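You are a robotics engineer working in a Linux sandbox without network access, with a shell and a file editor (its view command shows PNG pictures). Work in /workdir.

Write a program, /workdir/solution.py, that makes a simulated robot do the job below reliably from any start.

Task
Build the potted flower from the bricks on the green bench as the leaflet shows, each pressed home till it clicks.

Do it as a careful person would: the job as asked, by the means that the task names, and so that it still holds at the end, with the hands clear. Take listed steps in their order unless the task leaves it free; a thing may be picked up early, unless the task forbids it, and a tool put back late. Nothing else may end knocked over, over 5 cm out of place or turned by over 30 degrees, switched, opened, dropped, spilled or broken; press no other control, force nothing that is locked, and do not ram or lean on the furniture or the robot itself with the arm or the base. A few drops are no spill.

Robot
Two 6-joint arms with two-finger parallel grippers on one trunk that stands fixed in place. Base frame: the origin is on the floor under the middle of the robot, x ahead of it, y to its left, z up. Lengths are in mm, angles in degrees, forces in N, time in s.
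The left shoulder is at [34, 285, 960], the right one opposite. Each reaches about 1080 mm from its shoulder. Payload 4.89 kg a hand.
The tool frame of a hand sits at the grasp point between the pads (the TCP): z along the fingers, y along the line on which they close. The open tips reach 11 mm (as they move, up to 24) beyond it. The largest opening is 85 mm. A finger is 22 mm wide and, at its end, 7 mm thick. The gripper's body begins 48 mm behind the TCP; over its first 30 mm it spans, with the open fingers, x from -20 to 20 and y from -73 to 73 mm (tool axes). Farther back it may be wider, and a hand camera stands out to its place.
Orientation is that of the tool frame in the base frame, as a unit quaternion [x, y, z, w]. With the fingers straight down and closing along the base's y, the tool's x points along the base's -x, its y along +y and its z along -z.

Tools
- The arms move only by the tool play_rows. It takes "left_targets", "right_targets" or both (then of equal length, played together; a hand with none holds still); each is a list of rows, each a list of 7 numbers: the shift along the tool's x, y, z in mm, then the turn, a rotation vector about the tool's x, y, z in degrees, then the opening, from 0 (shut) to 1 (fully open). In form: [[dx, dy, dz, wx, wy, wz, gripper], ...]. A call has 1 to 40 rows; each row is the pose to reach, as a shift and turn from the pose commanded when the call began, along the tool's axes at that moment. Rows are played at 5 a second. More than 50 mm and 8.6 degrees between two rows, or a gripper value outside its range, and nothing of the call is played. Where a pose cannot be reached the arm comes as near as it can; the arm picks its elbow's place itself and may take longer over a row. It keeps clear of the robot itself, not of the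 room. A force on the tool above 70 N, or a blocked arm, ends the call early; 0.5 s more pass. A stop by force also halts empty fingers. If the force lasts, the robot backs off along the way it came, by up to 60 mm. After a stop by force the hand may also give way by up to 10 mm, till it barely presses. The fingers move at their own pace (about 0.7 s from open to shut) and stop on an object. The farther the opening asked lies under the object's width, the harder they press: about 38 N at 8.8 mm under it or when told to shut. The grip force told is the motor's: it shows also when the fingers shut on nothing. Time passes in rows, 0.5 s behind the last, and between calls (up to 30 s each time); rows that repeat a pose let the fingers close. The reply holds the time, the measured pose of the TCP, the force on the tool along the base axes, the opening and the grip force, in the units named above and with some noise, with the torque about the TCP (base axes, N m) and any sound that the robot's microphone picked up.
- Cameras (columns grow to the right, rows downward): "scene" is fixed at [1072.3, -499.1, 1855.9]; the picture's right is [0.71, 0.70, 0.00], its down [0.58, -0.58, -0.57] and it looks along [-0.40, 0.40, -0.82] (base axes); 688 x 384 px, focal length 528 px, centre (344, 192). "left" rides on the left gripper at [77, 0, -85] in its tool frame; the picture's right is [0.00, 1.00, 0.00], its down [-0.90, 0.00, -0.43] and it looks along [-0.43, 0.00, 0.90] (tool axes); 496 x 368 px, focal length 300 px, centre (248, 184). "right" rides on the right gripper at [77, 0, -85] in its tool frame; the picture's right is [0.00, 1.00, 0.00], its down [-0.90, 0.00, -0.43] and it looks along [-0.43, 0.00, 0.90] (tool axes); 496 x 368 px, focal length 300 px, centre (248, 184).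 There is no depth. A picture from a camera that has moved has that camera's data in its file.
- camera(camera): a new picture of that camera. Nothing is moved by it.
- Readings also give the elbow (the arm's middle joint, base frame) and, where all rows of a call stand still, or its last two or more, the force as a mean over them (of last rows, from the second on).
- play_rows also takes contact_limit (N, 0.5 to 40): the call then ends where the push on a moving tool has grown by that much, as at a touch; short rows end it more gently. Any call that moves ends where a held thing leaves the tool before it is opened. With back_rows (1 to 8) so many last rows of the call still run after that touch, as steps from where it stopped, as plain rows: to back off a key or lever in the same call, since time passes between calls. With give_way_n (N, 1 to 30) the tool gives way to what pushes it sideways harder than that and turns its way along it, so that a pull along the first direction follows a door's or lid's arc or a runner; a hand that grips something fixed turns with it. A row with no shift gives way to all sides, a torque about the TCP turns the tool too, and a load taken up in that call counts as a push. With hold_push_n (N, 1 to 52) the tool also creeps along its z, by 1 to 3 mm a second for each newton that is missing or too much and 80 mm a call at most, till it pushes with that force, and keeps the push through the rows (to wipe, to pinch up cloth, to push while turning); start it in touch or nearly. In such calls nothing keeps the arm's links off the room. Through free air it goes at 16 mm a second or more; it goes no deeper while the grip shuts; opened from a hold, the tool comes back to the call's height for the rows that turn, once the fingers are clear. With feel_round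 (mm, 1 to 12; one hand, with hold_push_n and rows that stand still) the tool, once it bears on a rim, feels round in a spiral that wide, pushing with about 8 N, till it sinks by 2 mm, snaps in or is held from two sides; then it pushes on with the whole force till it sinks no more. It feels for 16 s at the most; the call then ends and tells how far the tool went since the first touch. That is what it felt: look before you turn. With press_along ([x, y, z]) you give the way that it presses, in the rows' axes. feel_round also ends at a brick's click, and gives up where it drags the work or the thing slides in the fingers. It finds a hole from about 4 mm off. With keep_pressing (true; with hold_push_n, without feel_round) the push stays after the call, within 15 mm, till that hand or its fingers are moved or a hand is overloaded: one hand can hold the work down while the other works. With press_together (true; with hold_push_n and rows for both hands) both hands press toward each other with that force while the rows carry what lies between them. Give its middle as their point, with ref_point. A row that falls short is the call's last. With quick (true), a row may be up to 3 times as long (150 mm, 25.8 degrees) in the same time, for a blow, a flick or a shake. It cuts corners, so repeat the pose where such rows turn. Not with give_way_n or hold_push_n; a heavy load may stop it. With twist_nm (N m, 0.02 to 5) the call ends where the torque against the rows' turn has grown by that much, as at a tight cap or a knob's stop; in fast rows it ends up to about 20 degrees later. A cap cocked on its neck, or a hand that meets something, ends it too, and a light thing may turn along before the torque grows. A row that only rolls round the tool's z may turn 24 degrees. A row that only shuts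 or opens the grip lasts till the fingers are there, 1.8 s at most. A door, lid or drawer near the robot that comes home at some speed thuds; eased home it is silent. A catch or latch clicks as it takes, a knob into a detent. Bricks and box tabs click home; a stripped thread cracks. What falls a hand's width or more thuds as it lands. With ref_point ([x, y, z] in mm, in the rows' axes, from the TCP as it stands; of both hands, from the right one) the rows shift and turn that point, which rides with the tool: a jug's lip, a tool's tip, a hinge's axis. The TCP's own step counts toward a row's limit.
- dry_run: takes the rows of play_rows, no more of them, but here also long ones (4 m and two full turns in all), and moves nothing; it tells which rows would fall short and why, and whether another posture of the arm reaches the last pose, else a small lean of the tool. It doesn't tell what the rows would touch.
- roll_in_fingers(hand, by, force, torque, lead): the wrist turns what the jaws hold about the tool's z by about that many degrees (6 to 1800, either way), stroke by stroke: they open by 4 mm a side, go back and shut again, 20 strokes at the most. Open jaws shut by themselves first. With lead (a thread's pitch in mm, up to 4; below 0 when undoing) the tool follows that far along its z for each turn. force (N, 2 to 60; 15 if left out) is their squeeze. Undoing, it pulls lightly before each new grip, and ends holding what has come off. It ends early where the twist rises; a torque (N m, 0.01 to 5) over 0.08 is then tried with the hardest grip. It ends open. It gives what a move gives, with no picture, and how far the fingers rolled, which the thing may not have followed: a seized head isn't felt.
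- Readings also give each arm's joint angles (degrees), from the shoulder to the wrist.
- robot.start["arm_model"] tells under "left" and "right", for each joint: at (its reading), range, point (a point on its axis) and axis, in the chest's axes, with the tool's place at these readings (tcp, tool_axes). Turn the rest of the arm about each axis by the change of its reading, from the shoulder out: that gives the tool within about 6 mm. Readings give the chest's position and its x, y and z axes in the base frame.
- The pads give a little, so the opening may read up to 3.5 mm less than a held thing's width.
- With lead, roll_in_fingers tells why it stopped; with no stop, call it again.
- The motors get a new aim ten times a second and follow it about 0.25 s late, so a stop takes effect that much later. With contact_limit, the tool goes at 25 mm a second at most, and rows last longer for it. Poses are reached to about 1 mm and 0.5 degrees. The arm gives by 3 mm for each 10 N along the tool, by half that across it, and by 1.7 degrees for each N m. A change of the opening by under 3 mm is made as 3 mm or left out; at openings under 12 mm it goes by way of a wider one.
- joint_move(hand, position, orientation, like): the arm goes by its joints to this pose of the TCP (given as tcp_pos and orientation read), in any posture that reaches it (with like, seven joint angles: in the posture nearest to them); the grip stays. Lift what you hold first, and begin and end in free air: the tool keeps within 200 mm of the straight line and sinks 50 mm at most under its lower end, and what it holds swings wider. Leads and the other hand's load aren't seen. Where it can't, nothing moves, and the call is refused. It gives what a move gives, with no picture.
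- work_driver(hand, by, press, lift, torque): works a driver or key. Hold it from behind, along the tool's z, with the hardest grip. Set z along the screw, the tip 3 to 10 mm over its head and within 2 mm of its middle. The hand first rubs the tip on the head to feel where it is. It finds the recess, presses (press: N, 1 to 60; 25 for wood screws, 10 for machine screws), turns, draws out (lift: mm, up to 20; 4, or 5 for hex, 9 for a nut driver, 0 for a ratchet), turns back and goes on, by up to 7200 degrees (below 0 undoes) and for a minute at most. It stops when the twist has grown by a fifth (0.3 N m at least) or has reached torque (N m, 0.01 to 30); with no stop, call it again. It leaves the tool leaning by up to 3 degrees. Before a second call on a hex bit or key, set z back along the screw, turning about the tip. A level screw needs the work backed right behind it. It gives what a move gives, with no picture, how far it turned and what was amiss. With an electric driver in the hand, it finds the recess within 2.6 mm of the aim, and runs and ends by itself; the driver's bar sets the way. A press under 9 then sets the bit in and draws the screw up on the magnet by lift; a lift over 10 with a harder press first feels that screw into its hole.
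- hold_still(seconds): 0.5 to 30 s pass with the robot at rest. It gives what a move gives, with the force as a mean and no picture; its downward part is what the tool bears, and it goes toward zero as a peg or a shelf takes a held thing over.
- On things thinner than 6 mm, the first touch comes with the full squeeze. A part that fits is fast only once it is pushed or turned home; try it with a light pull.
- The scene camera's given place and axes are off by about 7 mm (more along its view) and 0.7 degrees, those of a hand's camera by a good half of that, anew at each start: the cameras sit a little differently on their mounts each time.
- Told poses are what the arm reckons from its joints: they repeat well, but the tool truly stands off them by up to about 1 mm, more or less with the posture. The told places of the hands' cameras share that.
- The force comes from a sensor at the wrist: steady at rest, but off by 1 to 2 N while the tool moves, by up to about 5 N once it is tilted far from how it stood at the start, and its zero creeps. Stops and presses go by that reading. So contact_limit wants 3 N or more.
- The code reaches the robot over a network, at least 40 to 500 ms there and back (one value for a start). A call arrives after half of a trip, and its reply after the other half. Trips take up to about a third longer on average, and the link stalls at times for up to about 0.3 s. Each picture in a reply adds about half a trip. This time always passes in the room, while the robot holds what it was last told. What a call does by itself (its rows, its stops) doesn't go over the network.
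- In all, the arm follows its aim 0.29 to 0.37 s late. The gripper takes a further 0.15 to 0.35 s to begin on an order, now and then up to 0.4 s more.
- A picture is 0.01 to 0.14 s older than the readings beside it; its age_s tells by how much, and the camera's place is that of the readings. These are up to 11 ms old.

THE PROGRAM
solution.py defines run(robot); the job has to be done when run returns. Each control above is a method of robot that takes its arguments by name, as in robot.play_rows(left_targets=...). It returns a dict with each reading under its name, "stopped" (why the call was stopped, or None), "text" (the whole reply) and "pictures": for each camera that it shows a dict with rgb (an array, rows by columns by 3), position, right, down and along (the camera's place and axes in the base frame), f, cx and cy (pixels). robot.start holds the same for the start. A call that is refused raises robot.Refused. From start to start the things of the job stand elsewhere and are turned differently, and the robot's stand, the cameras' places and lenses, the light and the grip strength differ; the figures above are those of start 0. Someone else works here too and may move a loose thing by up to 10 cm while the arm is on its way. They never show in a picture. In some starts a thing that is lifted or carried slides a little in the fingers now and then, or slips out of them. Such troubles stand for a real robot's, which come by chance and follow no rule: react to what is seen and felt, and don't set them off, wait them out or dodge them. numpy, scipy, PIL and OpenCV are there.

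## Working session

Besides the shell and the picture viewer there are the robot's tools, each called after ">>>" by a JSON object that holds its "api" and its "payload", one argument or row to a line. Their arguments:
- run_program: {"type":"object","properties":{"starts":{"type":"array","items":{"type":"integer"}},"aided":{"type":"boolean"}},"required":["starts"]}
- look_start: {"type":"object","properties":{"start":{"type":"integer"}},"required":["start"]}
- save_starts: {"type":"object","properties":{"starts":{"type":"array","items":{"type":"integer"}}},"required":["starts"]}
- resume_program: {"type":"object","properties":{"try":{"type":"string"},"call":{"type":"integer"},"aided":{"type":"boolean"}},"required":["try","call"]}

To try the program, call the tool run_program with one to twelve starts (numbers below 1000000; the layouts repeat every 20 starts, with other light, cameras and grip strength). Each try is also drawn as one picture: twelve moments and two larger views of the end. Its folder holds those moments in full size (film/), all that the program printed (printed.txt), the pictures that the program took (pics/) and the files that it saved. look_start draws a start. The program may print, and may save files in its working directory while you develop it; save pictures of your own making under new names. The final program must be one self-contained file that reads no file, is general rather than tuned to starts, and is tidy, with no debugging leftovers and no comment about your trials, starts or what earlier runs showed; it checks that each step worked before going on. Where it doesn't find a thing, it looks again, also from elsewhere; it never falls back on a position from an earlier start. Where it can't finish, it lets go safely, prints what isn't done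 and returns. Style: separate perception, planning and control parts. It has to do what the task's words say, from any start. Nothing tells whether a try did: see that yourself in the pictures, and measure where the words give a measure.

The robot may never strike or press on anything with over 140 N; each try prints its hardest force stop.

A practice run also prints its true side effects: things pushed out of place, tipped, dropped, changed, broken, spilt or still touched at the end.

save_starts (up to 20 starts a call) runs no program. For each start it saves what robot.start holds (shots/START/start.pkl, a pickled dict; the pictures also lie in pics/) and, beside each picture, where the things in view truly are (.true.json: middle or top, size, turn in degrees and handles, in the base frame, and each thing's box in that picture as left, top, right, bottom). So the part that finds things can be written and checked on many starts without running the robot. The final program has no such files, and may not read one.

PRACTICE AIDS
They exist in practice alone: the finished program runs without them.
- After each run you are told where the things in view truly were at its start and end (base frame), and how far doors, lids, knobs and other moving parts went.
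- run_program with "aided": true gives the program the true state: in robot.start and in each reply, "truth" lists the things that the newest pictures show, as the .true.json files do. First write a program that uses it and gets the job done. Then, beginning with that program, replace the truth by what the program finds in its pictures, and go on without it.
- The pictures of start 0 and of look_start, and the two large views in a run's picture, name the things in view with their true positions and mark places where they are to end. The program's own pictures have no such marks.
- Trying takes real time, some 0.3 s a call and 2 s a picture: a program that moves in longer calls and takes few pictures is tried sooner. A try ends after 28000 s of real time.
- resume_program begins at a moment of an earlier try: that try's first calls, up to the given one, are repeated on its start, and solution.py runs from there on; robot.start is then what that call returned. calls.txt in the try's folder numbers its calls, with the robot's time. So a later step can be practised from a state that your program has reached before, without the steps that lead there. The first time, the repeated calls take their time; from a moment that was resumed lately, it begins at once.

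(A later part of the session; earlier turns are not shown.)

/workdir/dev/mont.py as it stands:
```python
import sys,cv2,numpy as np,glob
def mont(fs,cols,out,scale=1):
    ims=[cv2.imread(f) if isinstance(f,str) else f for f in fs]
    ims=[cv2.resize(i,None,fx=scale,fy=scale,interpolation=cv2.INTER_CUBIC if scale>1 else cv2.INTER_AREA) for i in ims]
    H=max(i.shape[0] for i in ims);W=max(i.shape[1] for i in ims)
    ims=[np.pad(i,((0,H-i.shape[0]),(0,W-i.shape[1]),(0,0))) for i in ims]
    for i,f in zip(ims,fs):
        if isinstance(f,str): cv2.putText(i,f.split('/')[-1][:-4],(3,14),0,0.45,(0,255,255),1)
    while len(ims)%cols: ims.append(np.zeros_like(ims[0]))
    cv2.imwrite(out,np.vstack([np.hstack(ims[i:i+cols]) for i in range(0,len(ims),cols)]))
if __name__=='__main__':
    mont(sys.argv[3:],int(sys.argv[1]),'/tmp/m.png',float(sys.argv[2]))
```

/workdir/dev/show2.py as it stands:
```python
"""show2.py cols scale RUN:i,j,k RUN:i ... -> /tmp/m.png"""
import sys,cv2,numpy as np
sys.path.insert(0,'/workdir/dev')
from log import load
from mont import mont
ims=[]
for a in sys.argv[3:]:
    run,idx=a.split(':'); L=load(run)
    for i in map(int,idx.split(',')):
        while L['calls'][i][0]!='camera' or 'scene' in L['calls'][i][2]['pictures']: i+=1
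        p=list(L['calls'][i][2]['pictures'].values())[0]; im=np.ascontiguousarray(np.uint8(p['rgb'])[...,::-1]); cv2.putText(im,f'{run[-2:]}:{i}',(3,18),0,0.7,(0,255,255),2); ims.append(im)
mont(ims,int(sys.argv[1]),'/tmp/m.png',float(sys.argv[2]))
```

>>> {"api": "run_program", "payload": {
  "starts": [40,41,42,43,45,47,49,53,56,59]
}}

```text
start 40: the program ran to its end; ended at 804 s after 404 calls; force stops 0; side effects: none; picture: runs/023_start40/film.png
truly, at the start (base frame, mm): blue base plate middle [598.0, -29.0, 745.0], turned 171.0 degrees; orange two-by-four brick middle [569.0, 162.0, 752.0], turned -108.0 degrees; orange two-by-four brick middle [248.0, 155.0, 752.0], turned -85.0 degrees; orange two-by-four brick middle [636.0, 95.0, 752.0], turned 97.0 degrees; orange two-by-four brick middle [468.0, -115.0, 752.0], turned 131.0 degrees; black two-by-four building plate middle [650.0, -147.0, 745.0], turned 79.0 degrees; black two-by-four building plate middle [371.0, -128.0, 745.0], turned -107.0 degrees; green two-by-two brick middle [358.0, -35.0, 752.0], turned 169.0 degrees; green two-by-six building plate middle [320.0, 111.0, 745.0], turned 61.0 degrees; green two-by-two brick middle [485.0, 57.0, 752.0], turned -179.0 degrees; red two-by-four brick middle [739.0, -33.0, 752.0], turned -75.0 degrees; yellow two-by-two brick middle [464.0, 0.0, 752.0], turned -8.0 degrees; red two-by-two brick middle [404.0, 107.0, 752.0], turned 178.0 degrees; red two-by-two brick middle [773.0, 82.0, 752.0], turned -105.0 degrees; red two-by-four brick middle [707.0, 125.0, 752.0], turned 77.0 degrees; white two-by-two building tile middle [783.0, -137.0, 743.0], turned -135.0 degrees
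truly, at the end (base frame, mm): blue base plate middle [597.0, -28.0, 745.0], turned 172.0 degrees; orange two-by-four brick middle [595.0, -44.0, 758.0], turned 172.0 degrees; orange two-by-four brick middle [613.0, -30.0, 777.0], turned 82.0 degrees; orange two-by-four brick middle [599.0, -12.0, 758.0], turned 172.0 degrees; black two-by-four building plate middle [595.0, -44.0, 790.0], turned 172.0 degrees; black two-by-four building plate middle [599.0, -12.0, 790.0], turned -8.0 degrees; green two-by-two brick middle [597.0, -28.0, 803.0], turned 172.0 degrees; green two-by-six building plate middle [597.0, -28.0, 816.0], turned -8.0 degrees; green two-by-two brick middle [597.0, -28.0, 829.0], turned 172.0 degrees; red two-by-four brick middle [598.0, -28.0, 886.0], turned 172.0 degrees; yellow two-by-two brick middle [598.0, -28.0, 867.0], turned -8.0 degrees; red two-by-two brick middle [566.0, -24.0, 867.0], turned 82.0 degrees; red two-by-two brick middle [629.0, -33.0, 867.0], turned 172.0 degrees; red two-by-four brick middle [597.0, -28.0, 848.0], turned -8.0 degrees; white two-by-two building tile middle [598.0, -28.0, 897.0], turned 172.0 degrees
98 Trouble: the fingers did not close on the orange 2x4 brick.
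276 Trouble: the right arm was stopped in row 5 (right hand): the held thing left the tool.
277 The red 2x4 brick has slipped out of the fingers.
403 The potted flower is built.
4 notes, 404 calls, 74 pics, cpu 78s, real 974s, rss 211MB

start 41: the program ran to its end; ended at 992 s after 497 calls; force stops 0; side effects: none; picture: runs/023_start41/film.png
truly, at the start (base frame, mm): blue base plate middle [606.0, -26.0, 745.0], turned 2.0 degrees; orange two-by-four brick middle [661.0, 191.0, 752.0], turned -63.0 degrees; orange two-by-four brick middle [366.0, 16.0, 752.0], turned 173.0 degrees; orange two-by-four brick middle [481.0, 131.0, 752.0], turned -134.0 degrees; orange two-by-four brick middle [451.0, 31.0, 752.0], turned -90.0 degrees; black two-by-four building plate middle [855.0, 61.0, 745.0], turned -2.0 degrees; black two-by-four building plate middle [506.0, 235.0, 745.0], turned -52.0 degrees; green two-by-two brick middle [472.0, -39.0, 752.0], turned 49.0 degrees; green two-by-six building plate middle [341.0, 132.0, 745.0], turned 117.0 degrees; green two-by-two brick middle [723.0, 103.0, 752.0], turned 172.0 degrees; red two-by-four brick middle [782.0, 256.0, 752.0], turned -52.0 degrees; yellow two-by-two brick middle [728.0, 31.0, 752.0], turned 146.0 degrees; red two-by-two brick middle [671.0, 93.0, 752.0], turned -83.0 degrees; red two-by-two brick middle [874.0, 206.0, 752.0], turned 27.0 degrees; red two-by-four brick middle [949.0, 231.0, 752.0], turned 49.0 degrees; white two-by-two building tile middle [696.0, -54.0, 743.0], turned -62.0 degrees
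truly, at the end (base frame, mm): blue base plate middle [611.0, -28.0, 745.0], turned 1.0 degrees; orange two-by-four brick middle [611.0, -12.0, 758.0], turned 1.0 degrees; orange two-by-four brick middle [627.0, -28.0, 777.0], turned 91.0 degrees; orange two-by-four brick middle [612.0, -44.0, 758.0], turned -179.0 degrees; orange two-by-four brick middle [595.0, -28.0, 777.0], turned -89.0 degrees; black two-by-four building plate middle [612.0, -44.0, 790.0], turned 1.0 degrees; green two-by-two brick middle [612.0, -28.0, 803.0], turned 1.0 degrees; green two-by-six building plate middle [612.0, -28.0, 816.0], turned 1.0 degrees; green two-by-two brick middle [612.0, -28.0, 829.0], turned -178.0 degrees; red two-by-four brick middle [612.0, -28.0, 886.0], turned 1.0 degrees; yellow two-by-two brick middle [612.0, -28.0, 867.0], turned -178.0 degrees; red two-by-two brick middle [644.0, -27.0, 867.0], turned -88.0 degrees; red two-by-two brick middle [580.0, -29.0, 867.0], turned 2.0 degrees; red two-by-four brick middle [612.0, -28.0, 848.0], turned 2.0 degrees; white two-by-two building tile middle [612.0, -28.0, 897.0], turned -88.0 degrees
496 The potted flower is built.
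1 notes, 497 calls, 79 pics, cpu 76s, real 1136s, rss 211MB

start 42: the program ran to its end; ended at 1277 s after 580 calls; force stops 0; side effects: none; picture: runs/023_start42/film.png
truly, at the start (base frame, mm): blue base plate middle [627.0, 77.0, 745.0], turned -82.0 degrees; orange two-by-four brick middle [953.0, 219.0, 752.0], turned 71.0 degrees; orange two-by-four brick middle [421.0, -34.0, 752.0], turned -176.0 degrees; orange two-by-four brick middle [786.0, 39.0, 752.0], turned -49.0 degrees; orange two-by-four brick middle [779.0, -55.0, 752.0], turned -38.0 degrees; black two-by-four building plate middle [779.0, 217.0, 745.0], turned 73.0 degrees; black two-by-four building plate middle [588.0, 205.0, 745.0], turned -114.0 degrees; green two-by-two brick middle [519.0, 242.0, 752.0], turned -75.0 degrees; green two-by-six building plate middle [537.0, -12.0, 745.0], turned -93.0 degrees; green two-by-two brick middle [974.0, 134.0, 752.0], turned 12.0 degrees; red two-by-four brick middle [888.0, 68.0, 752.0], turned 166.0 degrees; yellow two-by-two brick middle [742.0, 129.0, 752.0], turned 111.0 degrees; red two-by-two brick middle [440.0, 112.0, 752.0], turned -73.0 degrees; red two-by-two brick middle [702.0, 212.0, 752.0], turned -30.0 degrees; red two-by-four brick middle [1050.0, -38.0, 752.0], turned -159.0 degrees; white two-by-two building tile middle [908.0, 128.0, 743.0], turned -86.0 degrees
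truly, at the end (base frame, mm): blue base plate middle [629.0, 74.0, 745.0], turned -83.0 degrees; orange two-by-four brick middle [645.0, 77.0, 777.0], turned 97.0 degrees; orange two-by-four brick middle [631.0, 59.0, 758.0], turned -173.0 degrees; orange two-by-four brick middle [627.0, 90.0, 758.0], turned 7.0 degrees; orange two-by-four brick middle [613.0, 72.0, 777.0], turned -83.0 degrees; black two-by-four building plate middle [631.0, 59.0, 790.0], turned -173.0 degrees; black two-by-four building plate middle [627.0, 90.0, 790.0], turned 7.0 degrees; green two-by-two brick middle [629.0, 75.0, 828.0], turned -83.0 degrees; green two-by-six building plate middle [629.0, 75.0, 816.0], turned -173.0 degrees; green two-by-two brick middle [629.0, 75.0, 803.0], turned 7.0 degrees; red two-by-four brick middle [629.0, 75.0, 886.0], turned -173.0 degrees; yellow two-by-two brick middle [629.0, 75.0, 867.0], turned 97.0 degrees; red two-by-two brick middle [661.0, 79.0, 867.0], turned -83.0 degrees; red two-by-two brick middle [597.0, 71.0, 867.0], turned -83.0 degrees; red two-by-four brick middle [629.0, 75.0, 848.0], turned -173.0 degrees; white two-by-two building tile middle [629.0, 75.0, 897.0], turned -83.0 degrees
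562 A joint may have sprung, so the flower gets a last press from the top.
578 The potted flower is built.
2 notes, 580 calls, 84 pics, cpu 83s, real 1277s, rss 211MB

start 43: the program ran to its end; ended at 876 s after 441 calls; force stops 0; side effects: none; picture: runs/023_start43/film.png
truly, at the start (base frame, mm): blue base plate middle [472.0, -33.0, 745.0], turned -87.0 degrees; orange two-by-four brick middle [370.0, 157.0, 752.0], turned -15.0 degrees; orange two-by-four brick middle [440.0, -151.0, 752.0], turned -158.0 degrees; orange two-by-four brick middle [812.0, -124.0, 752.0], turned 142.0 degrees; orange two-by-four brick middle [328.0, -100.0, 752.0], turned -87.0 degrees; black two-by-four building plate middle [883.0, 68.0, 745.0], turned -154.0 degrees; black two-by-four building plate middle [684.0, -84.0, 745.0], turned -167.0 degrees; green two-by-two brick middle [235.0, -2.0, 752.0], turned -89.0 degrees; green two-by-six building plate middle [361.0, 27.0, 745.0], turned 62.0 degrees; green two-by-two brick middle [549.0, 88.0, 752.0], turned 29.0 degrees; red two-by-four brick middle [583.0, -106.0, 752.0], turned 72.0 degrees; yellow two-by-two brick middle [648.0, 108.0, 752.0], turned 17.0 degrees; red two-by-two brick middle [241.0, -92.0, 752.0], turned -53.0 degrees; red two-by-two brick middle [487.0, 108.0, 752.0], turned 138.0 degrees; red two-by-four brick middle [788.0, -33.0, 752.0], turned -88.0 degrees; white two-by-two building tile middle [625.0, -17.0, 743.0], turned 136.0 degrees
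truly, at the end (base frame, mm): blue base plate middle [476.0, -31.0, 745.0], turned -87.0 degrees; orange two-by-four brick middle [492.0, -30.0, 777.0], turned -87.0 degrees; orange two-by-four brick middle [477.0, -47.0, 758.0], turned -177.0 degrees; orange two-by-four brick middle [475.0, -15.0, 758.0], turned -177.0 degrees; black two-by-four building plate middle [475.0, -15.0, 790.0], turned -176.0 degrees; black two-by-four building plate middle [477.0, -47.0, 790.0], turned -177.0 degrees; green two-by-two brick middle [476.0, -31.0, 829.0], turned -87.0 degrees; green two-by-six building plate middle [476.0, -31.0, 816.0], turned 3.0 degrees; green two-by-two brick middle [476.0, -31.0, 803.0], turned 4.0 degrees; red two-by-four brick middle [476.0, -31.0, 848.0], turned 3.0 degrees; yellow two-by-two brick middle [476.0, -31.0, 867.0], turned 3.0 degrees; red two-by-two brick middle [508.0, -29.0, 867.0], turned -87.0 degrees; red two-by-two brick middle [444.0, -33.0, 867.0], turned 94.0 degrees; red two-by-four brick middle [476.0, -31.0, 886.0], turned -177.0 degrees; white two-by-two building tile middle [477.0, -31.0, 897.0], turned 94.0 degrees
439 The potted flower is built.
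1 notes, 441 calls, 69 pics, cpu 67s, real 935s, rss 212MB

start 45: the program ran to its end; ended at 986 s after 490 calls; force stops 0; side effects: none; picture: runs/023_start45/film.png
truly, at the start (base frame, mm): blue base plate middle [643.0, -93.0, 745.0], turned 73.0 degrees; orange two-by-four brick middle [641.0, 203.0, 752.0], turned 7.0 degrees; orange two-by-four brick middle [572.0, 20.0, 752.0], turned 40.0 degrees; orange two-by-four brick middle [858.0, -97.0, 752.0], turned 86.0 degrees; orange two-by-four brick middle [527.0, 207.0, 752.0], turned 1.0 degrees; black two-by-four building plate middle [762.0, -99.0, 745.0], turned -110.0 degrees; black two-by-four building plate middle [412.0, 148.0, 745.0], turned 51.0 degrees; green two-by-two brick middle [794.0, 111.0, 752.0], turned 21.0 degrees; green two-by-six building plate middle [616.0, 133.0, 745.0], turned -14.0 degrees; green two-by-two brick middle [951.0, -99.0, 752.0], turned 110.0 degrees; red two-by-four brick middle [855.0, -14.0, 752.0], turned 177.0 degrees; yellow two-by-two brick middle [483.0, 55.0, 752.0], turned -82.0 degrees; red two-by-two brick middle [408.0, 15.0, 752.0], turned 121.0 degrees; red two-by-two brick middle [723.0, 68.0, 752.0], turned -21.0 degrees; red two-by-four brick middle [918.0, 125.0, 752.0], turned 102.0 degrees; white two-by-two building tile middle [1003.0, 63.0, 743.0], turned 138.0 degrees
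truly, at the end (base frame, mm): blue base plate middle [673.0, -35.0, 745.0], turned 76.0 degrees; orange two-by-four brick middle [669.0, -50.0, 777.0], turned -14.0 degrees; orange two-by-four brick middle [689.0, -39.0, 758.0], turned 76.0 degrees; orange two-by-four brick middle [677.0, -19.0, 777.0], turned -14.0 degrees; black two-by-four building plate middle [689.0, -39.0, 790.0], turned -104.0 degrees; black two-by-four building plate middle [658.0, -31.0, 790.0], turned -104.0 degrees; green two-by-two brick middle [673.0, -35.0, 803.0], turned -14.0 degrees; green two-by-six building plate middle [673.0, -35.0, 816.0], turned 76.0 degrees; green two-by-two brick middle [674.0, -35.0, 829.0], turned 76.0 degrees; red two-by-four brick middle [674.0, -34.0, 886.0], turned -104.0 degrees; yellow two-by-two brick middle [674.0, -34.0, 867.0], turned -104.0 degrees; red two-by-two brick middle [666.0, -65.0, 867.0], turned 166.0 degrees; red two-by-two brick middle [682.0, -3.0, 867.0], turned 166.0 degrees; red two-by-four brick middle [674.0, -34.0, 848.0], turned 76.0 degrees; white two-by-two building tile middle [674.0, -34.0, 897.0], turned -104.0 degrees
226 Trouble: the black 2x4 plate has slid in the fingers.
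489 The potted flower is built.
2 notes, 490 calls, 94 pics, cpu 89s, real 1144s, rss 212MB

start 47: the program ran to its end; ended at 809 s after 418 calls; force stops 0; side effects: none; picture: runs/023_start47/film.png
truly, at the start (base frame, mm): blue base plate middle [584.0, -98.0, 745.0], turned -89.0 degrees; orange two-by-four brick middle [668.0, 64.0, 752.0], turned 85.0 degrees; orange two-by-four brick middle [416.0, -63.0, 752.0], turned 170.0 degrees; orange two-by-four brick middle [698.0, -84.0, 752.0], turned -150.0 degrees; orange two-by-four brick middle [334.0, 28.0, 752.0], turned 117.0 degrees; black two-by-four building plate middle [481.0, 13.0, 745.0], turned -87.0 degrees; black two-by-four building plate middle [396.0, -142.0, 745.0], turned 131.0 degrees; green two-by-two brick middle [420.0, -6.0, 752.0], turned 160.0 degrees; green two-by-six building plate middle [533.0, 148.0, 745.0], turned -171.0 degrees; green two-by-two brick middle [492.0, -163.0, 752.0], turned -141.0 degrees; red two-by-four brick middle [959.0, -115.0, 752.0], turned 12.0 degrees; yellow two-by-two brick middle [296.0, 109.0, 752.0], turned 136.0 degrees; red two-by-two brick middle [402.0, 99.0, 752.0], turned -27.0 degrees; red two-by-two brick middle [917.0, 91.0, 752.0], turned 69.0 degrees; red two-by-four brick middle [779.0, -61.0, 752.0], turned 87.0 degrees; white two-by-two building tile middle [608.0, 22.0, 743.0], turned 38.0 degrees
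truly, at the end (base frame, mm): blue base plate middle [583.0, -95.0, 745.0], turned -90.0 degrees; orange two-by-four brick middle [567.0, -95.0, 777.0], turned 90.0 degrees; orange two-by-four brick middle [599.0, -95.0, 777.0], turned 90.0 degrees; orange two-by-four brick middle [583.0, -111.0, 758.0], turned -180.0 degrees; black two-by-four building plate middle [583.0, -79.0, 790.0], turned 0.0 degrees; black two-by-four building plate middle [583.0, -111.0, 790.0], turned -180.0 degrees; green two-by-two brick middle [583.0, -95.0, 829.0], turned 90.0 degrees; green two-by-six building plate middle [583.0, -95.0, 816.0], turned -180.0 degrees; red two-by-four brick middle [583.0, -95.0, 848.0], turned 0.0 degrees; red two-by-two brick middle [552.0, -95.0, 867.0], turned -90.0 degrees; red two-by-two brick middle [616.0, -95.0, 867.0], turned 0.0 degrees; red two-by-four brick middle [584.0, -95.0, 886.0], turned 0.0 degrees; white two-by-two building tile middle [584.0, -95.0, 897.0], turned 0.0 degrees
417 The potted flower is built.
1 notes, 418 calls, 82 pics, cpu 68s, real 974s, rss 214MB

start 49: the program ran to its end; ended at 825 s after 439 calls; force stops 0; side effects: none; picture: runs/023_start49/film.png
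truly, at the start (base frame, mm): blue base plate middle [484.0, -6.0, 745.0], turned 92.0 degrees; orange two-by-four brick middle [771.0, 136.0, 752.0], turned 179.0 degrees; orange two-by-four brick middle [341.0, 200.0, 752.0], turned -31.0 degrees; orange two-by-four brick middle [767.0, 41.0, 752.0], turned 89.0 degrees; orange two-by-four brick middle [371.0, -22.0, 752.0], turned 167.0 degrees; black two-by-four building plate middle [677.0, 93.0, 745.0], turned -61.0 degrees; black two-by-four building plate middle [692.0, 4.0, 745.0], turned -14.0 degrees; green two-by-two brick middle [457.0, 105.0, 752.0], turned -121.0 degrees; green two-by-six building plate middle [357.0, 122.0, 745.0], turned -7.0 degrees; green two-by-two brick middle [788.0, -105.0, 752.0], turned 144.0 degrees; red two-by-four brick middle [864.0, -39.0, 752.0], turned -147.0 degrees; yellow two-by-two brick middle [660.0, -75.0, 752.0], turned -96.0 degrees; red two-by-two brick middle [292.0, -1.0, 752.0], turned -56.0 degrees; red two-by-two brick middle [540.0, 106.0, 752.0], turned 121.0 degrees; red two-by-four brick middle [887.0, 160.0, 752.0], turned -52.0 degrees; white two-by-two building tile middle [597.0, -107.0, 743.0], turned 74.0 degrees
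truly, at the end (base frame, mm): blue base plate middle [484.0, -4.0, 745.0], turned 92.0 degrees; orange two-by-four brick middle [485.0, -20.0, 758.0], turned -178.0 degrees; orange two-by-four brick middle [500.0, -4.0, 777.0], turned -88.0 degrees; orange two-by-four brick middle [468.0, -5.0, 777.0], turned 92.0 degrees; orange two-by-four brick middle [484.0, 12.0, 758.0], turned -178.0 degrees; black two-by-four building plate middle [485.0, -20.0, 790.0], turned 2.0 degrees; black two-by-four building plate middle [484.0, 12.0, 790.0], turned 2.0 degrees; green two-by-two brick middle [484.0, -4.0, 803.0], turned -88.0 degrees; green two-by-six building plate middle [484.0, -4.0, 816.0], turned 2.0 degrees; green two-by-two brick middle [485.0, -4.0, 829.0], turned 92.0 degrees; red two-by-four brick middle [485.0, -4.0, 848.0], turned -178.0 degrees; yellow two-by-two brick middle [485.0, -4.0, 867.0], turned -88.0 degrees; red two-by-two brick middle [517.0, -3.0, 867.0], turned -88.0 degrees; red two-by-two brick middle [453.0, -5.0, 867.0], turned 92.0 degrees; red two-by-four brick middle [485.0, -4.0, 886.0], turned 2.0 degrees; white two-by-two building tile middle [485.0, -4.0, 897.0], turned 2.0 degrees
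438 The potted flower is built.
1 notes, 439 calls, 69 pics, cpu 56s, real 942s, rss 214MB

start 53: the program ran to its end; ended at 1109 s after 573 calls; force stops 0; side effects: none; picture: runs/023_start53/film.png
truly, at the start (base frame, mm): blue base plate middle [775.0, -49.0, 745.0], turned 12.0 degrees; orange two-by-four brick middle [836.0, 85.0, 752.0], turned 157.0 degrees; orange two-by-four brick middle [625.0, -168.0, 752.0], turned 20.0 degrees; orange two-by-four brick middle [837.0, -164.0, 752.0], turned -12.0 degrees; orange two-by-four brick middle [433.0, 149.0, 752.0], turned 82.0 degrees; black two-by-four building plate middle [1030.0, -165.0, 745.0], turned -161.0 degrees; black two-by-four building plate middle [585.0, -88.0, 745.0], turned 83.0 degrees; green two-by-two brick middle [649.0, 93.0, 752.0], turned 4.0 degrees; green two-by-six building plate middle [556.0, 71.0, 745.0], turned -52.0 degrees; green two-by-two brick middle [713.0, -152.0, 752.0], turned -28.0 degrees; red two-by-four brick middle [975.0, 121.0, 752.0], turned 178.0 degrees; yellow two-by-two brick middle [518.0, -204.0, 752.0], turned 100.0 degrees; red two-by-two brick middle [482.0, -123.0, 752.0], turned -40.0 degrees; red two-by-two brick middle [657.0, -8.0, 752.0], turned -42.0 degrees; red two-by-four brick middle [940.0, 33.0, 752.0], turned -175.0 degrees; white two-by-two building tile middle [709.0, 99.0, 743.0], turned 127.0 degrees
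truly, at the end (base frame, mm): blue base plate middle [784.0, -49.0, 745.0], turned 10.0 degrees; orange two-by-four brick middle [781.0, -33.0, 758.0], turned 10.0 degrees; orange two-by-four brick middle [787.0, -65.0, 758.0], turned 10.0 degrees; orange two-by-four brick middle [769.0, -52.0, 777.0], turned 100.0 degrees; orange two-by-four brick middle [800.0, -46.0, 777.0], turned 100.0 degrees; black two-by-four building plate middle [781.0, -33.0, 790.0], turned -170.0 degrees; black two-by-four building plate middle [787.0, -65.0, 790.0], turned -170.0 degrees; green two-by-two brick middle [784.0, -49.0, 803.0], turned 10.0 degrees; green two-by-six building plate middle [784.0, -49.0, 816.0], turned -170.0 degrees; green two-by-two brick middle [785.0, -49.0, 829.0], turned -80.0 degrees; red two-by-four brick middle [785.0, -49.0, 886.0], turned -170.0 degrees; yellow two-by-two brick middle [785.0, -49.0, 867.0], turned 100.0 degrees; red two-by-two brick middle [754.0, -55.0, 867.0], turned -79.0 degrees; red two-by-two brick middle [817.0, -43.0, 867.0], turned 10.0 degrees; red two-by-four brick middle [785.0, -49.0, 848.0], turned 11.0 degrees; white two-by-two building tile middle [786.0, -49.0, 897.0], turned 100.0 degrees
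69 The red 2x4 brick has slipped out of the fingers.
385 Trouble: the right arm was stopped in row 6 (right hand): the held thing left the tool.
386 The green 2x6 plate has slipped out of the fingers.
571 The potted flower is built.
5 notes, 573 calls, 100 pics, cpu 87s, real 1133s, rss 214MB

start 56: the program ran to its end; ended at 868 s after 433 calls; force stops 0; side effects: none; picture: runs/023_start56/film.png
truly, at the start (base frame, mm): blue base plate middle [651.0, -64.0, 745.0], turned -65.0 degrees; orange two-by-four brick middle [619.0, 163.0, 752.0], turned 139.0 degrees; orange two-by-four brick middle [338.0, -46.0, 752.0], turned -154.0 degrees; orange two-by-four brick middle [938.0, -84.0, 752.0], turned -17.0 degrees; orange two-by-four brick middle [462.0, -24.0, 752.0], turned 57.0 degrees; black two-by-four building plate middle [536.0, 116.0, 745.0], turned 115.0 degrees; black two-by-four building plate middle [452.0, -122.0, 745.0], turned -129.0 degrees; green two-by-two brick middle [296.0, -125.0, 752.0], turned 67.0 degrees; green two-by-six building plate middle [323.0, 217.0, 745.0], turned 138.0 degrees; green two-by-two brick middle [613.0, 37.0, 752.0], turned -114.0 degrees; red two-by-four brick middle [815.0, -141.0, 752.0], turned 76.0 degrees; yellow two-by-two brick middle [404.0, 149.0, 752.0], turned -14.0 degrees; red two-by-two brick middle [349.0, 90.0, 752.0], turned -67.0 degrees; red two-by-two brick middle [753.0, -10.0, 752.0], turned 107.0 degrees; red two-by-four brick middle [772.0, 140.0, 752.0], turned 8.0 degrees; white two-by-two building tile middle [849.0, 110.0, 743.0], turned 1.0 degrees
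truly, at the end (base frame, mm): blue base plate middle [652.0, -65.0, 745.0], turned -68.0 degrees; orange two-by-four brick middle [646.0, -50.0, 758.0], turned -158.0 degrees; orange two-by-four brick middle [638.0, -71.0, 777.0], turned -68.0 degrees; orange two-by-four brick middle [667.0, -59.0, 777.0], turned -68.0 degrees; orange two-by-four brick middle [659.0, -80.0, 758.0], turned 22.0 degrees; black two-by-four building plate middle [658.0, -80.0, 790.0], turned -158.0 degrees; black two-by-four building plate middle [646.0, -50.0, 790.0], turned -158.0 degrees; green two-by-two brick middle [652.0, -65.0, 803.0], turned 22.0 degrees; green two-by-six building plate middle [652.0, -65.0, 816.0], turned 22.0 degrees; green two-by-two brick middle [653.0, -65.0, 829.0], turned -158.0 degrees; red two-by-four brick middle [653.0, -65.0, 886.0], turned 22.0 degrees; yellow two-by-two brick middle [653.0, -65.0, 867.0], turned -68.0 degrees; red two-by-two brick middle [623.0, -77.0, 867.0], turned -68.0 degrees; red two-by-two brick middle [683.0, -53.0, 867.0], turned -68.0 degrees; red two-by-four brick middle [653.0, -65.0, 848.0], turned 22.0 degrees; white two-by-two building tile middle [653.0, -65.0, 897.0], turned 22.0 degrees
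355 Trouble: the right arm was stopped in row 6 (right hand): the held thing left the tool.
356 The red 2x2 brick has slipped out of the fingers.
431 The potted flower is built.
3 notes, 433 calls, 72 pics, cpu 70s, real 960s, rss 213MB

start 59: the program ran to its end; ended at 1127 s after 572 calls; force stops 0; side effects: none; picture: runs/023_start59/film.png
truly, at the start (base frame, mm): blue base plate middle [704.0, 116.0, 745.0], turned 180.0 degrees; orange two-by-four brick middle [927.0, 319.0, 752.0], turned -163.0 degrees; orange two-by-four brick middle [356.0, -29.0, 752.0], turned -29.0 degrees; orange two-by-four brick middle [664.0, 228.0, 752.0], turned 13.0 degrees; orange two-by-four brick middle [392.0, 79.0, 752.0], turned -143.0 degrees; black two-by-four building plate middle [578.0, 198.0, 745.0], turned 25.0 degrees; black two-by-four building plate middle [666.0, -3.0, 745.0], turned 135.0 degrees; green two-by-two brick middle [558.0, 73.0, 752.0], turned 152.0 degrees; green two-by-six building plate middle [396.0, 188.0, 745.0], turned -99.0 degrees; green two-by-two brick middle [575.0, -34.0, 752.0], turned 57.0 degrees; red two-by-four brick middle [880.0, 48.0, 752.0], turned 27.0 degrees; yellow two-by-two brick middle [488.0, -19.0, 752.0], turned 28.0 degrees; red two-by-two brick middle [473.0, 91.0, 752.0], turned -177.0 degrees; red two-by-two brick middle [767.0, 31.0, 752.0], turned -75.0 degrees; red two-by-four brick middle [840.0, -48.0, 752.0], turned 108.0 degrees; white two-by-two building tile middle [833.0, 153.0, 743.0], turned -78.0 degrees
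truly, at the end (base frame, mm): blue base plate middle [708.0, 120.0, 745.0], turned 179.0 degrees; orange two-by-four brick middle [708.0, 104.0, 758.0], turned 179.0 degrees; orange two-by-four brick middle [725.0, 119.0, 777.0], turned -91.0 degrees; orange two-by-four brick middle [693.0, 120.0, 777.0], turned -91.0 degrees; black two-by-four building plate middle [709.0, 136.0, 790.0], turned -1.0 degrees; black two-by-four building plate middle [708.0, 104.0, 790.0], turned 179.0 degrees; green two-by-two brick middle [709.0, 120.0, 803.0], turned 179.0 degrees; green two-by-six building plate middle [709.0, 120.0, 816.0], turned 179.0 degrees; green two-by-two brick middle [709.0, 119.0, 829.0], turned 89.0 degrees; red two-by-four brick middle [709.0, 119.0, 848.0], turned -1.0 degrees; red two-by-two brick middle [677.0, 120.0, 867.0], turned 89.0 degrees; red two-by-two brick middle [741.0, 119.0, 867.0], turned 179.0 degrees; red two-by-four brick middle [709.0, 119.0, 886.0], turned 179.0 degrees; white two-by-two building tile middle [709.0, 119.0, 897.0], turned -91.0 degrees
571 The potted flower is built.
1 notes, 572 calls, 93 pics, cpu 94s, real 1201s, rss 201MB
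```

```bash
cd /workdir; cat dev/audit.py | head -40; OMP_NUM_THREADS=1 python3 dev/audit.py 023 2>&1 | cut -c1-260 | tail -60; grep -h -E "Trouble|slipped|Pry|CRASH|!!!|slid |sprung" runs/023_*/log.txt | cut -c1-150; ls runs/023_start45 runs/023_start45/film
```

```text
import sys; sys.path.insert(0,'/workdir/dev')
from log import load,line
import glob,collections,numpy as np,re
for run in sorted(r for a in sys.argv[1:] for r in glob.glob(f'/workdir/runs/{a}*')):
    name=run.split('/')[-1]; L=load(name); row=[]; s=''; sounds=[]
    for i,c in enumerate(L['calls']):
        h=str(c[2].get('heard'))
        if 'pop' in h or 'thud' in h: sounds.append((i,h))
        if c[1].get('hold_push_n')==1 and L['calls'][i-1][1].get('hold_push_n'):
            r=L['calls'][i-1][2]; f=np.array(r['right_contact_force'])-np.array(c[2]['right_contact_force']); o=np.array(r['right_tcp_pos'][:2])-(60,-420); o/=np.linalg.norm(o)
            row.append(round(f[:2]@o))
        if c[0]=='camera' and c[2].get('truth'):
            T=c[2]['truth']; b=[t for t in T if 'base' in t['name']]
            if b:
                on=[t for t in T if np.hypot(t['centre'][0]-b[0]['centre'][0],t['centre'][1]-b[0]['centre'][1])<45]
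                s=''.join(str(min(9,t['tilt'])) for t in sorted(on,key=lambda t:t['centre'][2]))
    log=open(run+'/log.txt').read()
    print(name,'lat',' '.join(map(str,row)),'tilt',s,sounds,'noclick',len(re.findall(r'end \S+ \[\]',log)),'tips',log.count('fingertips'),'slid',log.count('   slid'),'moves',log.count('Moving'),'!!!' in log and 'LEANT' or '','CRASH' in log and 'CRASH' or '')
023_start40 lat -5 -4 -4 -4 -5 -4 -2 -1 0 -1 -3 -1 0 -2 -1 tilt  [] noclick 0 tips 0 slid 0 moves 2  
023_start41 lat -3 -3 -3 -2 -1 -5 -6 -5 0 -5 -6 -6 -2 -3 -3 -3 -2 -2 1 -3 -2 tilt  [] noclick 0 tips 6 slid 2 moves 6  
023_start42 lat -3 -3 -1 -5 -6 -5 -1 -3 -5 -5 -1 -3 1 -3 -3 -3 -2 -2 -2 -3 0 -2 -2 -3 -2 -1 -1 tilt  [(436, 'click, pop')] noclick 0 tips 12 slid 5 moves 7  
023_start43 lat -4 -4 -5 -3 -4 -4 -2 -3 -4 -2 -1 -2 2 -3 -3 tilt  [] noclick 0 tips 0 slid 0 moves 4  
023_start45 lat -2 -4 -6 -5 -4 -5 -2 -3 -2 -1 -2 -1 -2 -2 -1 1 -3 -3 -2 tilt  [] noclick 4 tips 0 slid 0 moves 3  
023_start47 lat -6 -4 -4 -5 -5 -4 -1 -3 0 0 0 -2 -1 -3 -1 tilt  [] noclick 0 tips 0 slid 0 moves 2  
023_start49 lat -7 -3 -5 -5 -5 -2 -3 -2 -6 -2 -3 -2 -2 -2 -2 -1 1 -3 -1 -3 -1 tilt  [] noclick 2 tips 4 slid 0 moves 2  
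023_start53 lat -3 -4 -7 -5 -1 -6 -6 -4 0 -5 1 -1 -3 -3 -2 0 -2 -2 -1 -3 -2 0 0 tilt  [(67, 'thud')] noclick 0 tips 8 slid 5 moves 8  
023_start56 lat -6 -3 -5 -3 -1 -3 -1 -2 -1 -3 -1 -2 -1 -3 -1 tilt  [] noclick 0 tips 0 slid 0 moves 3  
023_start59 lat -2 -6 -6 -3 -5 -6 -3 -7 -5 -4 -2 -6 -5 0 -6 -1 -7 -2 -3 -3 -1 -2 0 0 -2 -2 -1 0 tilt  [] noclick 8 tips 9 slid 3 moves 5  
98 Trouble: the fingers did not close on the orange 2x4 brick.
276 Trouble: the right arm was stopped in row 5 (right hand): the held thing left the tool.
277 The red 2x4 brick has slipped out of the fingers.
225    slid -7.2 [-7.5]
276    slid -6.3 [-6.1]
206    slid -8.3 [-8.3]
263    slid -12.8 [-13.]
312    slid -9.2 []
346    slid -12.1 []
518    slid -8.4 [-8.5]
562 A joint may have sprung, so the flower gets a last press from the top.
226 Trouble: the black 2x4 plate has slid in the fingers.
68 Trouble: the right arm was stopped in row 17 (right hand): the held thing left the tool.
69 The red 2x4 brick has slipped out of the fingers.
205    slid -5.7 []
259    slid -16.6 [-16.9]
309    slid -12.4 []
343    slid -14.7 []
385 Trouble: the right arm was stopped in row 6 (right hand): the held thing left the tool.
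386 The green 2x6 plate has slipped out of the fingers.
528    slid -8.5 [-8.5]
355 Trouble: the right arm was stopped in row 6 (right hand): the held thing left the tool.
356 The red 2x2 brick has slipped out of the fingers.
263    slid -8.2 [-8.4]
313    slid -12.6 []
347    slid -11.6 []
runs/023_start45:
calls.pkl
calls.txt
film
film.png
log.txt
pics
printed.txt
solution.py

runs/023_start45/film:
00_0s.png
01_30s.png
02_73s.png
03_130s.png
04_164s.png
05_239s.png
06_333s.png
07_463s.png
08_632s.png
09_740s.png
10_869s.png
11_986s.png
```

View /workdir/runs/023_start45/film.png

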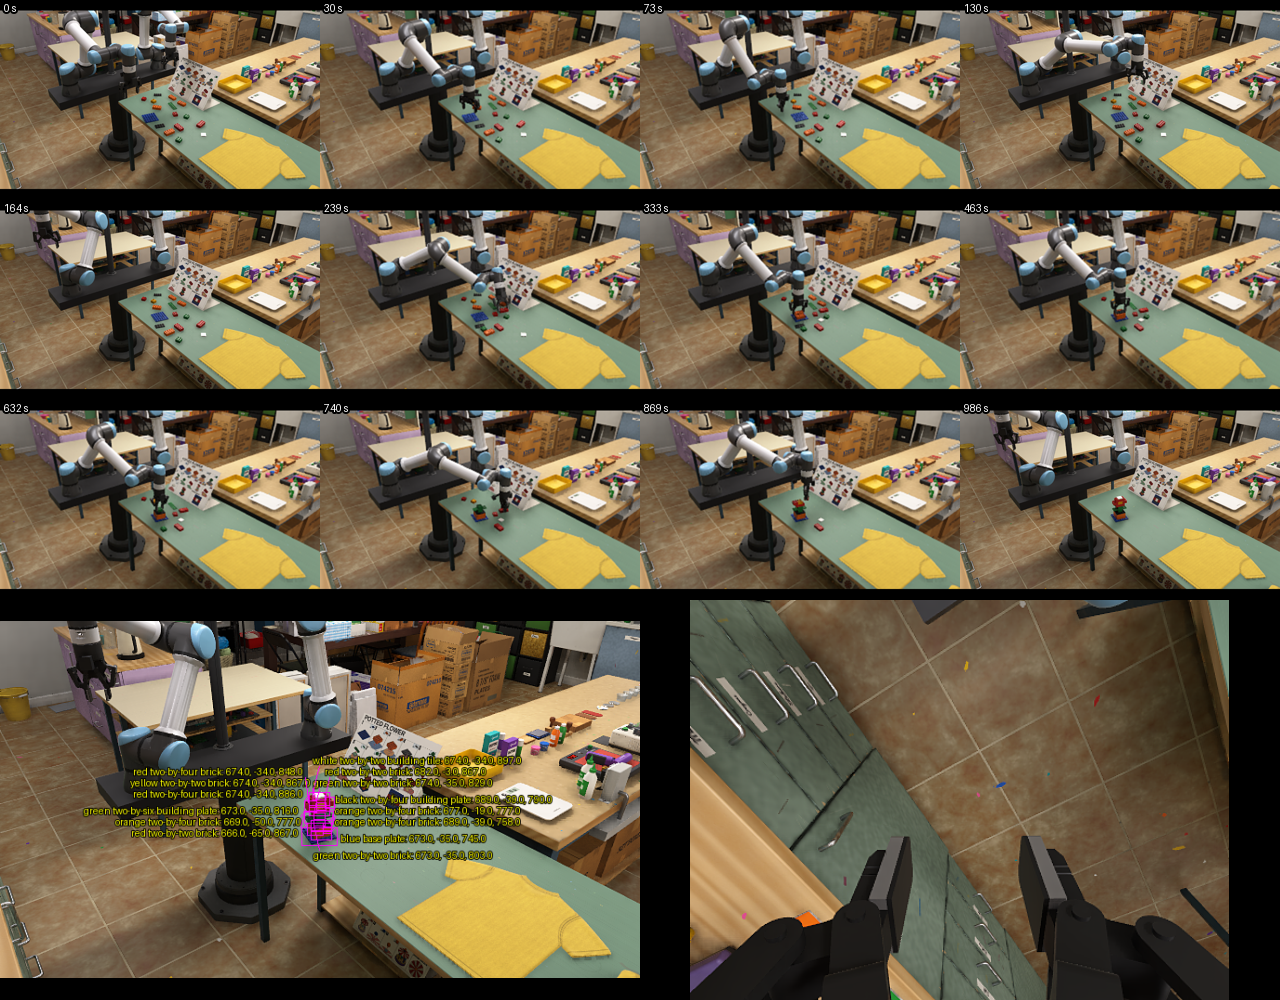

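```bash
cd /workdir; python3 dev/log.py 023_start45 0 42 | cut -c1-130; grep -v -E "confirm|Step" runs/023_start45/log.txt | awk '$1>195 && $1<275' | cut -c1-120; python3 dev/show2.py 5 0.8 023_start45:6,8,10,12,14,16,18,20,22,30
```

```text
0 camera scene
1 t3 play r n11 g85  p[ 664.2 -245.4 1170. ] (0, 0) F[0.3 0.  0. ] w85.1  
2 t7 play r n16 g85  p[ 280.4 -560.6 1249.6] (-30, 0) F[-0.1  0.   0.2] w85.1  
3 t10 play l n9 g85  p[ 534.   169.1 1170.2] (0, 0) F[ 0.3 -0.4  0.2] w85.1  
4 t14 play l n19 g85  p[ 316.8  727.  1319.5] (70, 0) F[ 1.  -0.3 -0.2] w85.1  
5 camera scene
6 t21 play r n27 g85  p[ 673.7  -29.5 1019.8] (62, 0) F[ 0.2 -0.3  0.5] w85.1  
7 camera right
8 t30 play r n21 g85  p[ 678.5 -120.4  839.5] (-70, 0) F[ 0.3 -0.4  0.2] w85.1  
9 camera right
10 t35 play r n11 g85  p[642.  -91.4 805.7] (-16, 0) F[ 0.3 -0.4  0.1] w85.1  
11 camera right
12 t38 play r n7 g85  p[ 724.  -134.1  899.7] (9, 0) F[ 0.3 -0.2  0.3] w85.1  
13 camera right
14 t42 play r n7 g85  p[654.7 -84.1 830. ] (29, 20) F[-1.   0.6  0.6] w85.1  
15 camera right
16 t46 play r n10 g85  p[647.1 -72.  810.4] (75, 0) F[ 0.3 -0.1  0.1] w85.1  
17 camera right
18 t50 play r n9 g85  p[634.5 -39.1 834.6] (-241, 0) F[ 0.   0.  -0.3] w85.1  
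19 camera right
20 t54 play r n11 g85  p[631.9 -90.1 815.5] (-186, 0) F[ 0.3  0.3 -0.2] w85.1  
21 camera right
22 t60 play r n22 g0  p[675.    0.1 818.5] (34, 0) F[-0.2 -0.3 -0.2] w0.0  
23 t64 play r n30 g0 {'contact_limit': 5.0} p[674.9  -0.3 773.9] (35, 0) F[0.4 0.1 1.2] w0.0  stopped in row 19 (right hand): the 
24 t66 play r n5 g0  p[674.8  -0.1 819. ] (34, 0) F[ 0.1  0.1 -0.4] w0.0  
25 t68 play r n8 g0  p[540.3 -90.4 819.3] (35, 0) F[ 0.4  0.2 -0.4] w0.0  
26 t73 play r n30 g0 {'contact_limit': 5.0} p[540.5 -90.  763.6] (35, 0) F[-0.1  0.1  1. ] w0.0  stopped in row 22 (right hand): t
27 t75 play r n6 g0  p[539.4 -89.6 819.1] (35, 0) F[ 0.1  0.1 -0.2] w0.0  
28 t78 play r n9 g0  p[735.3 -14.9 819.4] (31, 0) F[ 0.5 -0.1 -0.2] w0.0  
29 t82 play r n30 g0 {'contact_limit': 5.0} p[735.4 -14.9 769.6] (31, 0) F[0.4 0.3 0.7] w0.0  stopped in row 20 (right hand): the 
30 t84 play r n5 g0  p[734.7 -15.6 819.4] (31, 0) F[ 0.2  0.3 -0.5] w0.0  
31 t87 play r n10 g0  p[495.3 -45.5 819.1] (41, 0) F[ 0.4  0.3 -0.3] w0.0  
32 t92 play r n30 g0 {'contact_limit': 5.0} p[495.  -45.2 763.7] (41, 0) F[ 0.  -0.3  0.7] w0.0  stopped in row 22 (right hand): t
33 t94 play r n6 g0  p[495.2 -44.8 819. ] (41, 0) F[ 0.3 -0.1 -0.1] w0.0  
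34 t103 play r n11 g85  p[ 301.1   45.8 1019.8] (33, 0) F[ 0.  -0.1 -0.4] w85.1  
35 camera right
36 t106 play r n9 g85  p[ 524.8  -30.1 1019.8] (10, 0) F[0.  0.4 0. ] w85.1  
37 camera right
38 t111 play r n13 g85  p[ 749.3  -30.8 1018.7] (-61, 0) F[0.  0.2 0. ] w85.1  
39 camera right
40 t115 play r n13 g85  p[953.9 -11.  804.7] (-120, 45) F[ 2.3 -0.9 -1.2] w85.1  
41 camera right
211    touch [ 0.  -0.1  3.8]
211    first 3.8
216    end 1.6 []
221    end 1.8 []
224    stick [0.86 0.83 0.35]
226    stick [0.83 0.81 0.33]
226 Trouble: the black 2x4 plate has slid in the fingers.
231    stick [0.8  0.86 0.32]
233    stick [0.86 0.85 0.28]
256    touch [ 0.6 -0.1  2.8]
256    first 2.8
261    end -1.8 [-1.9]
```

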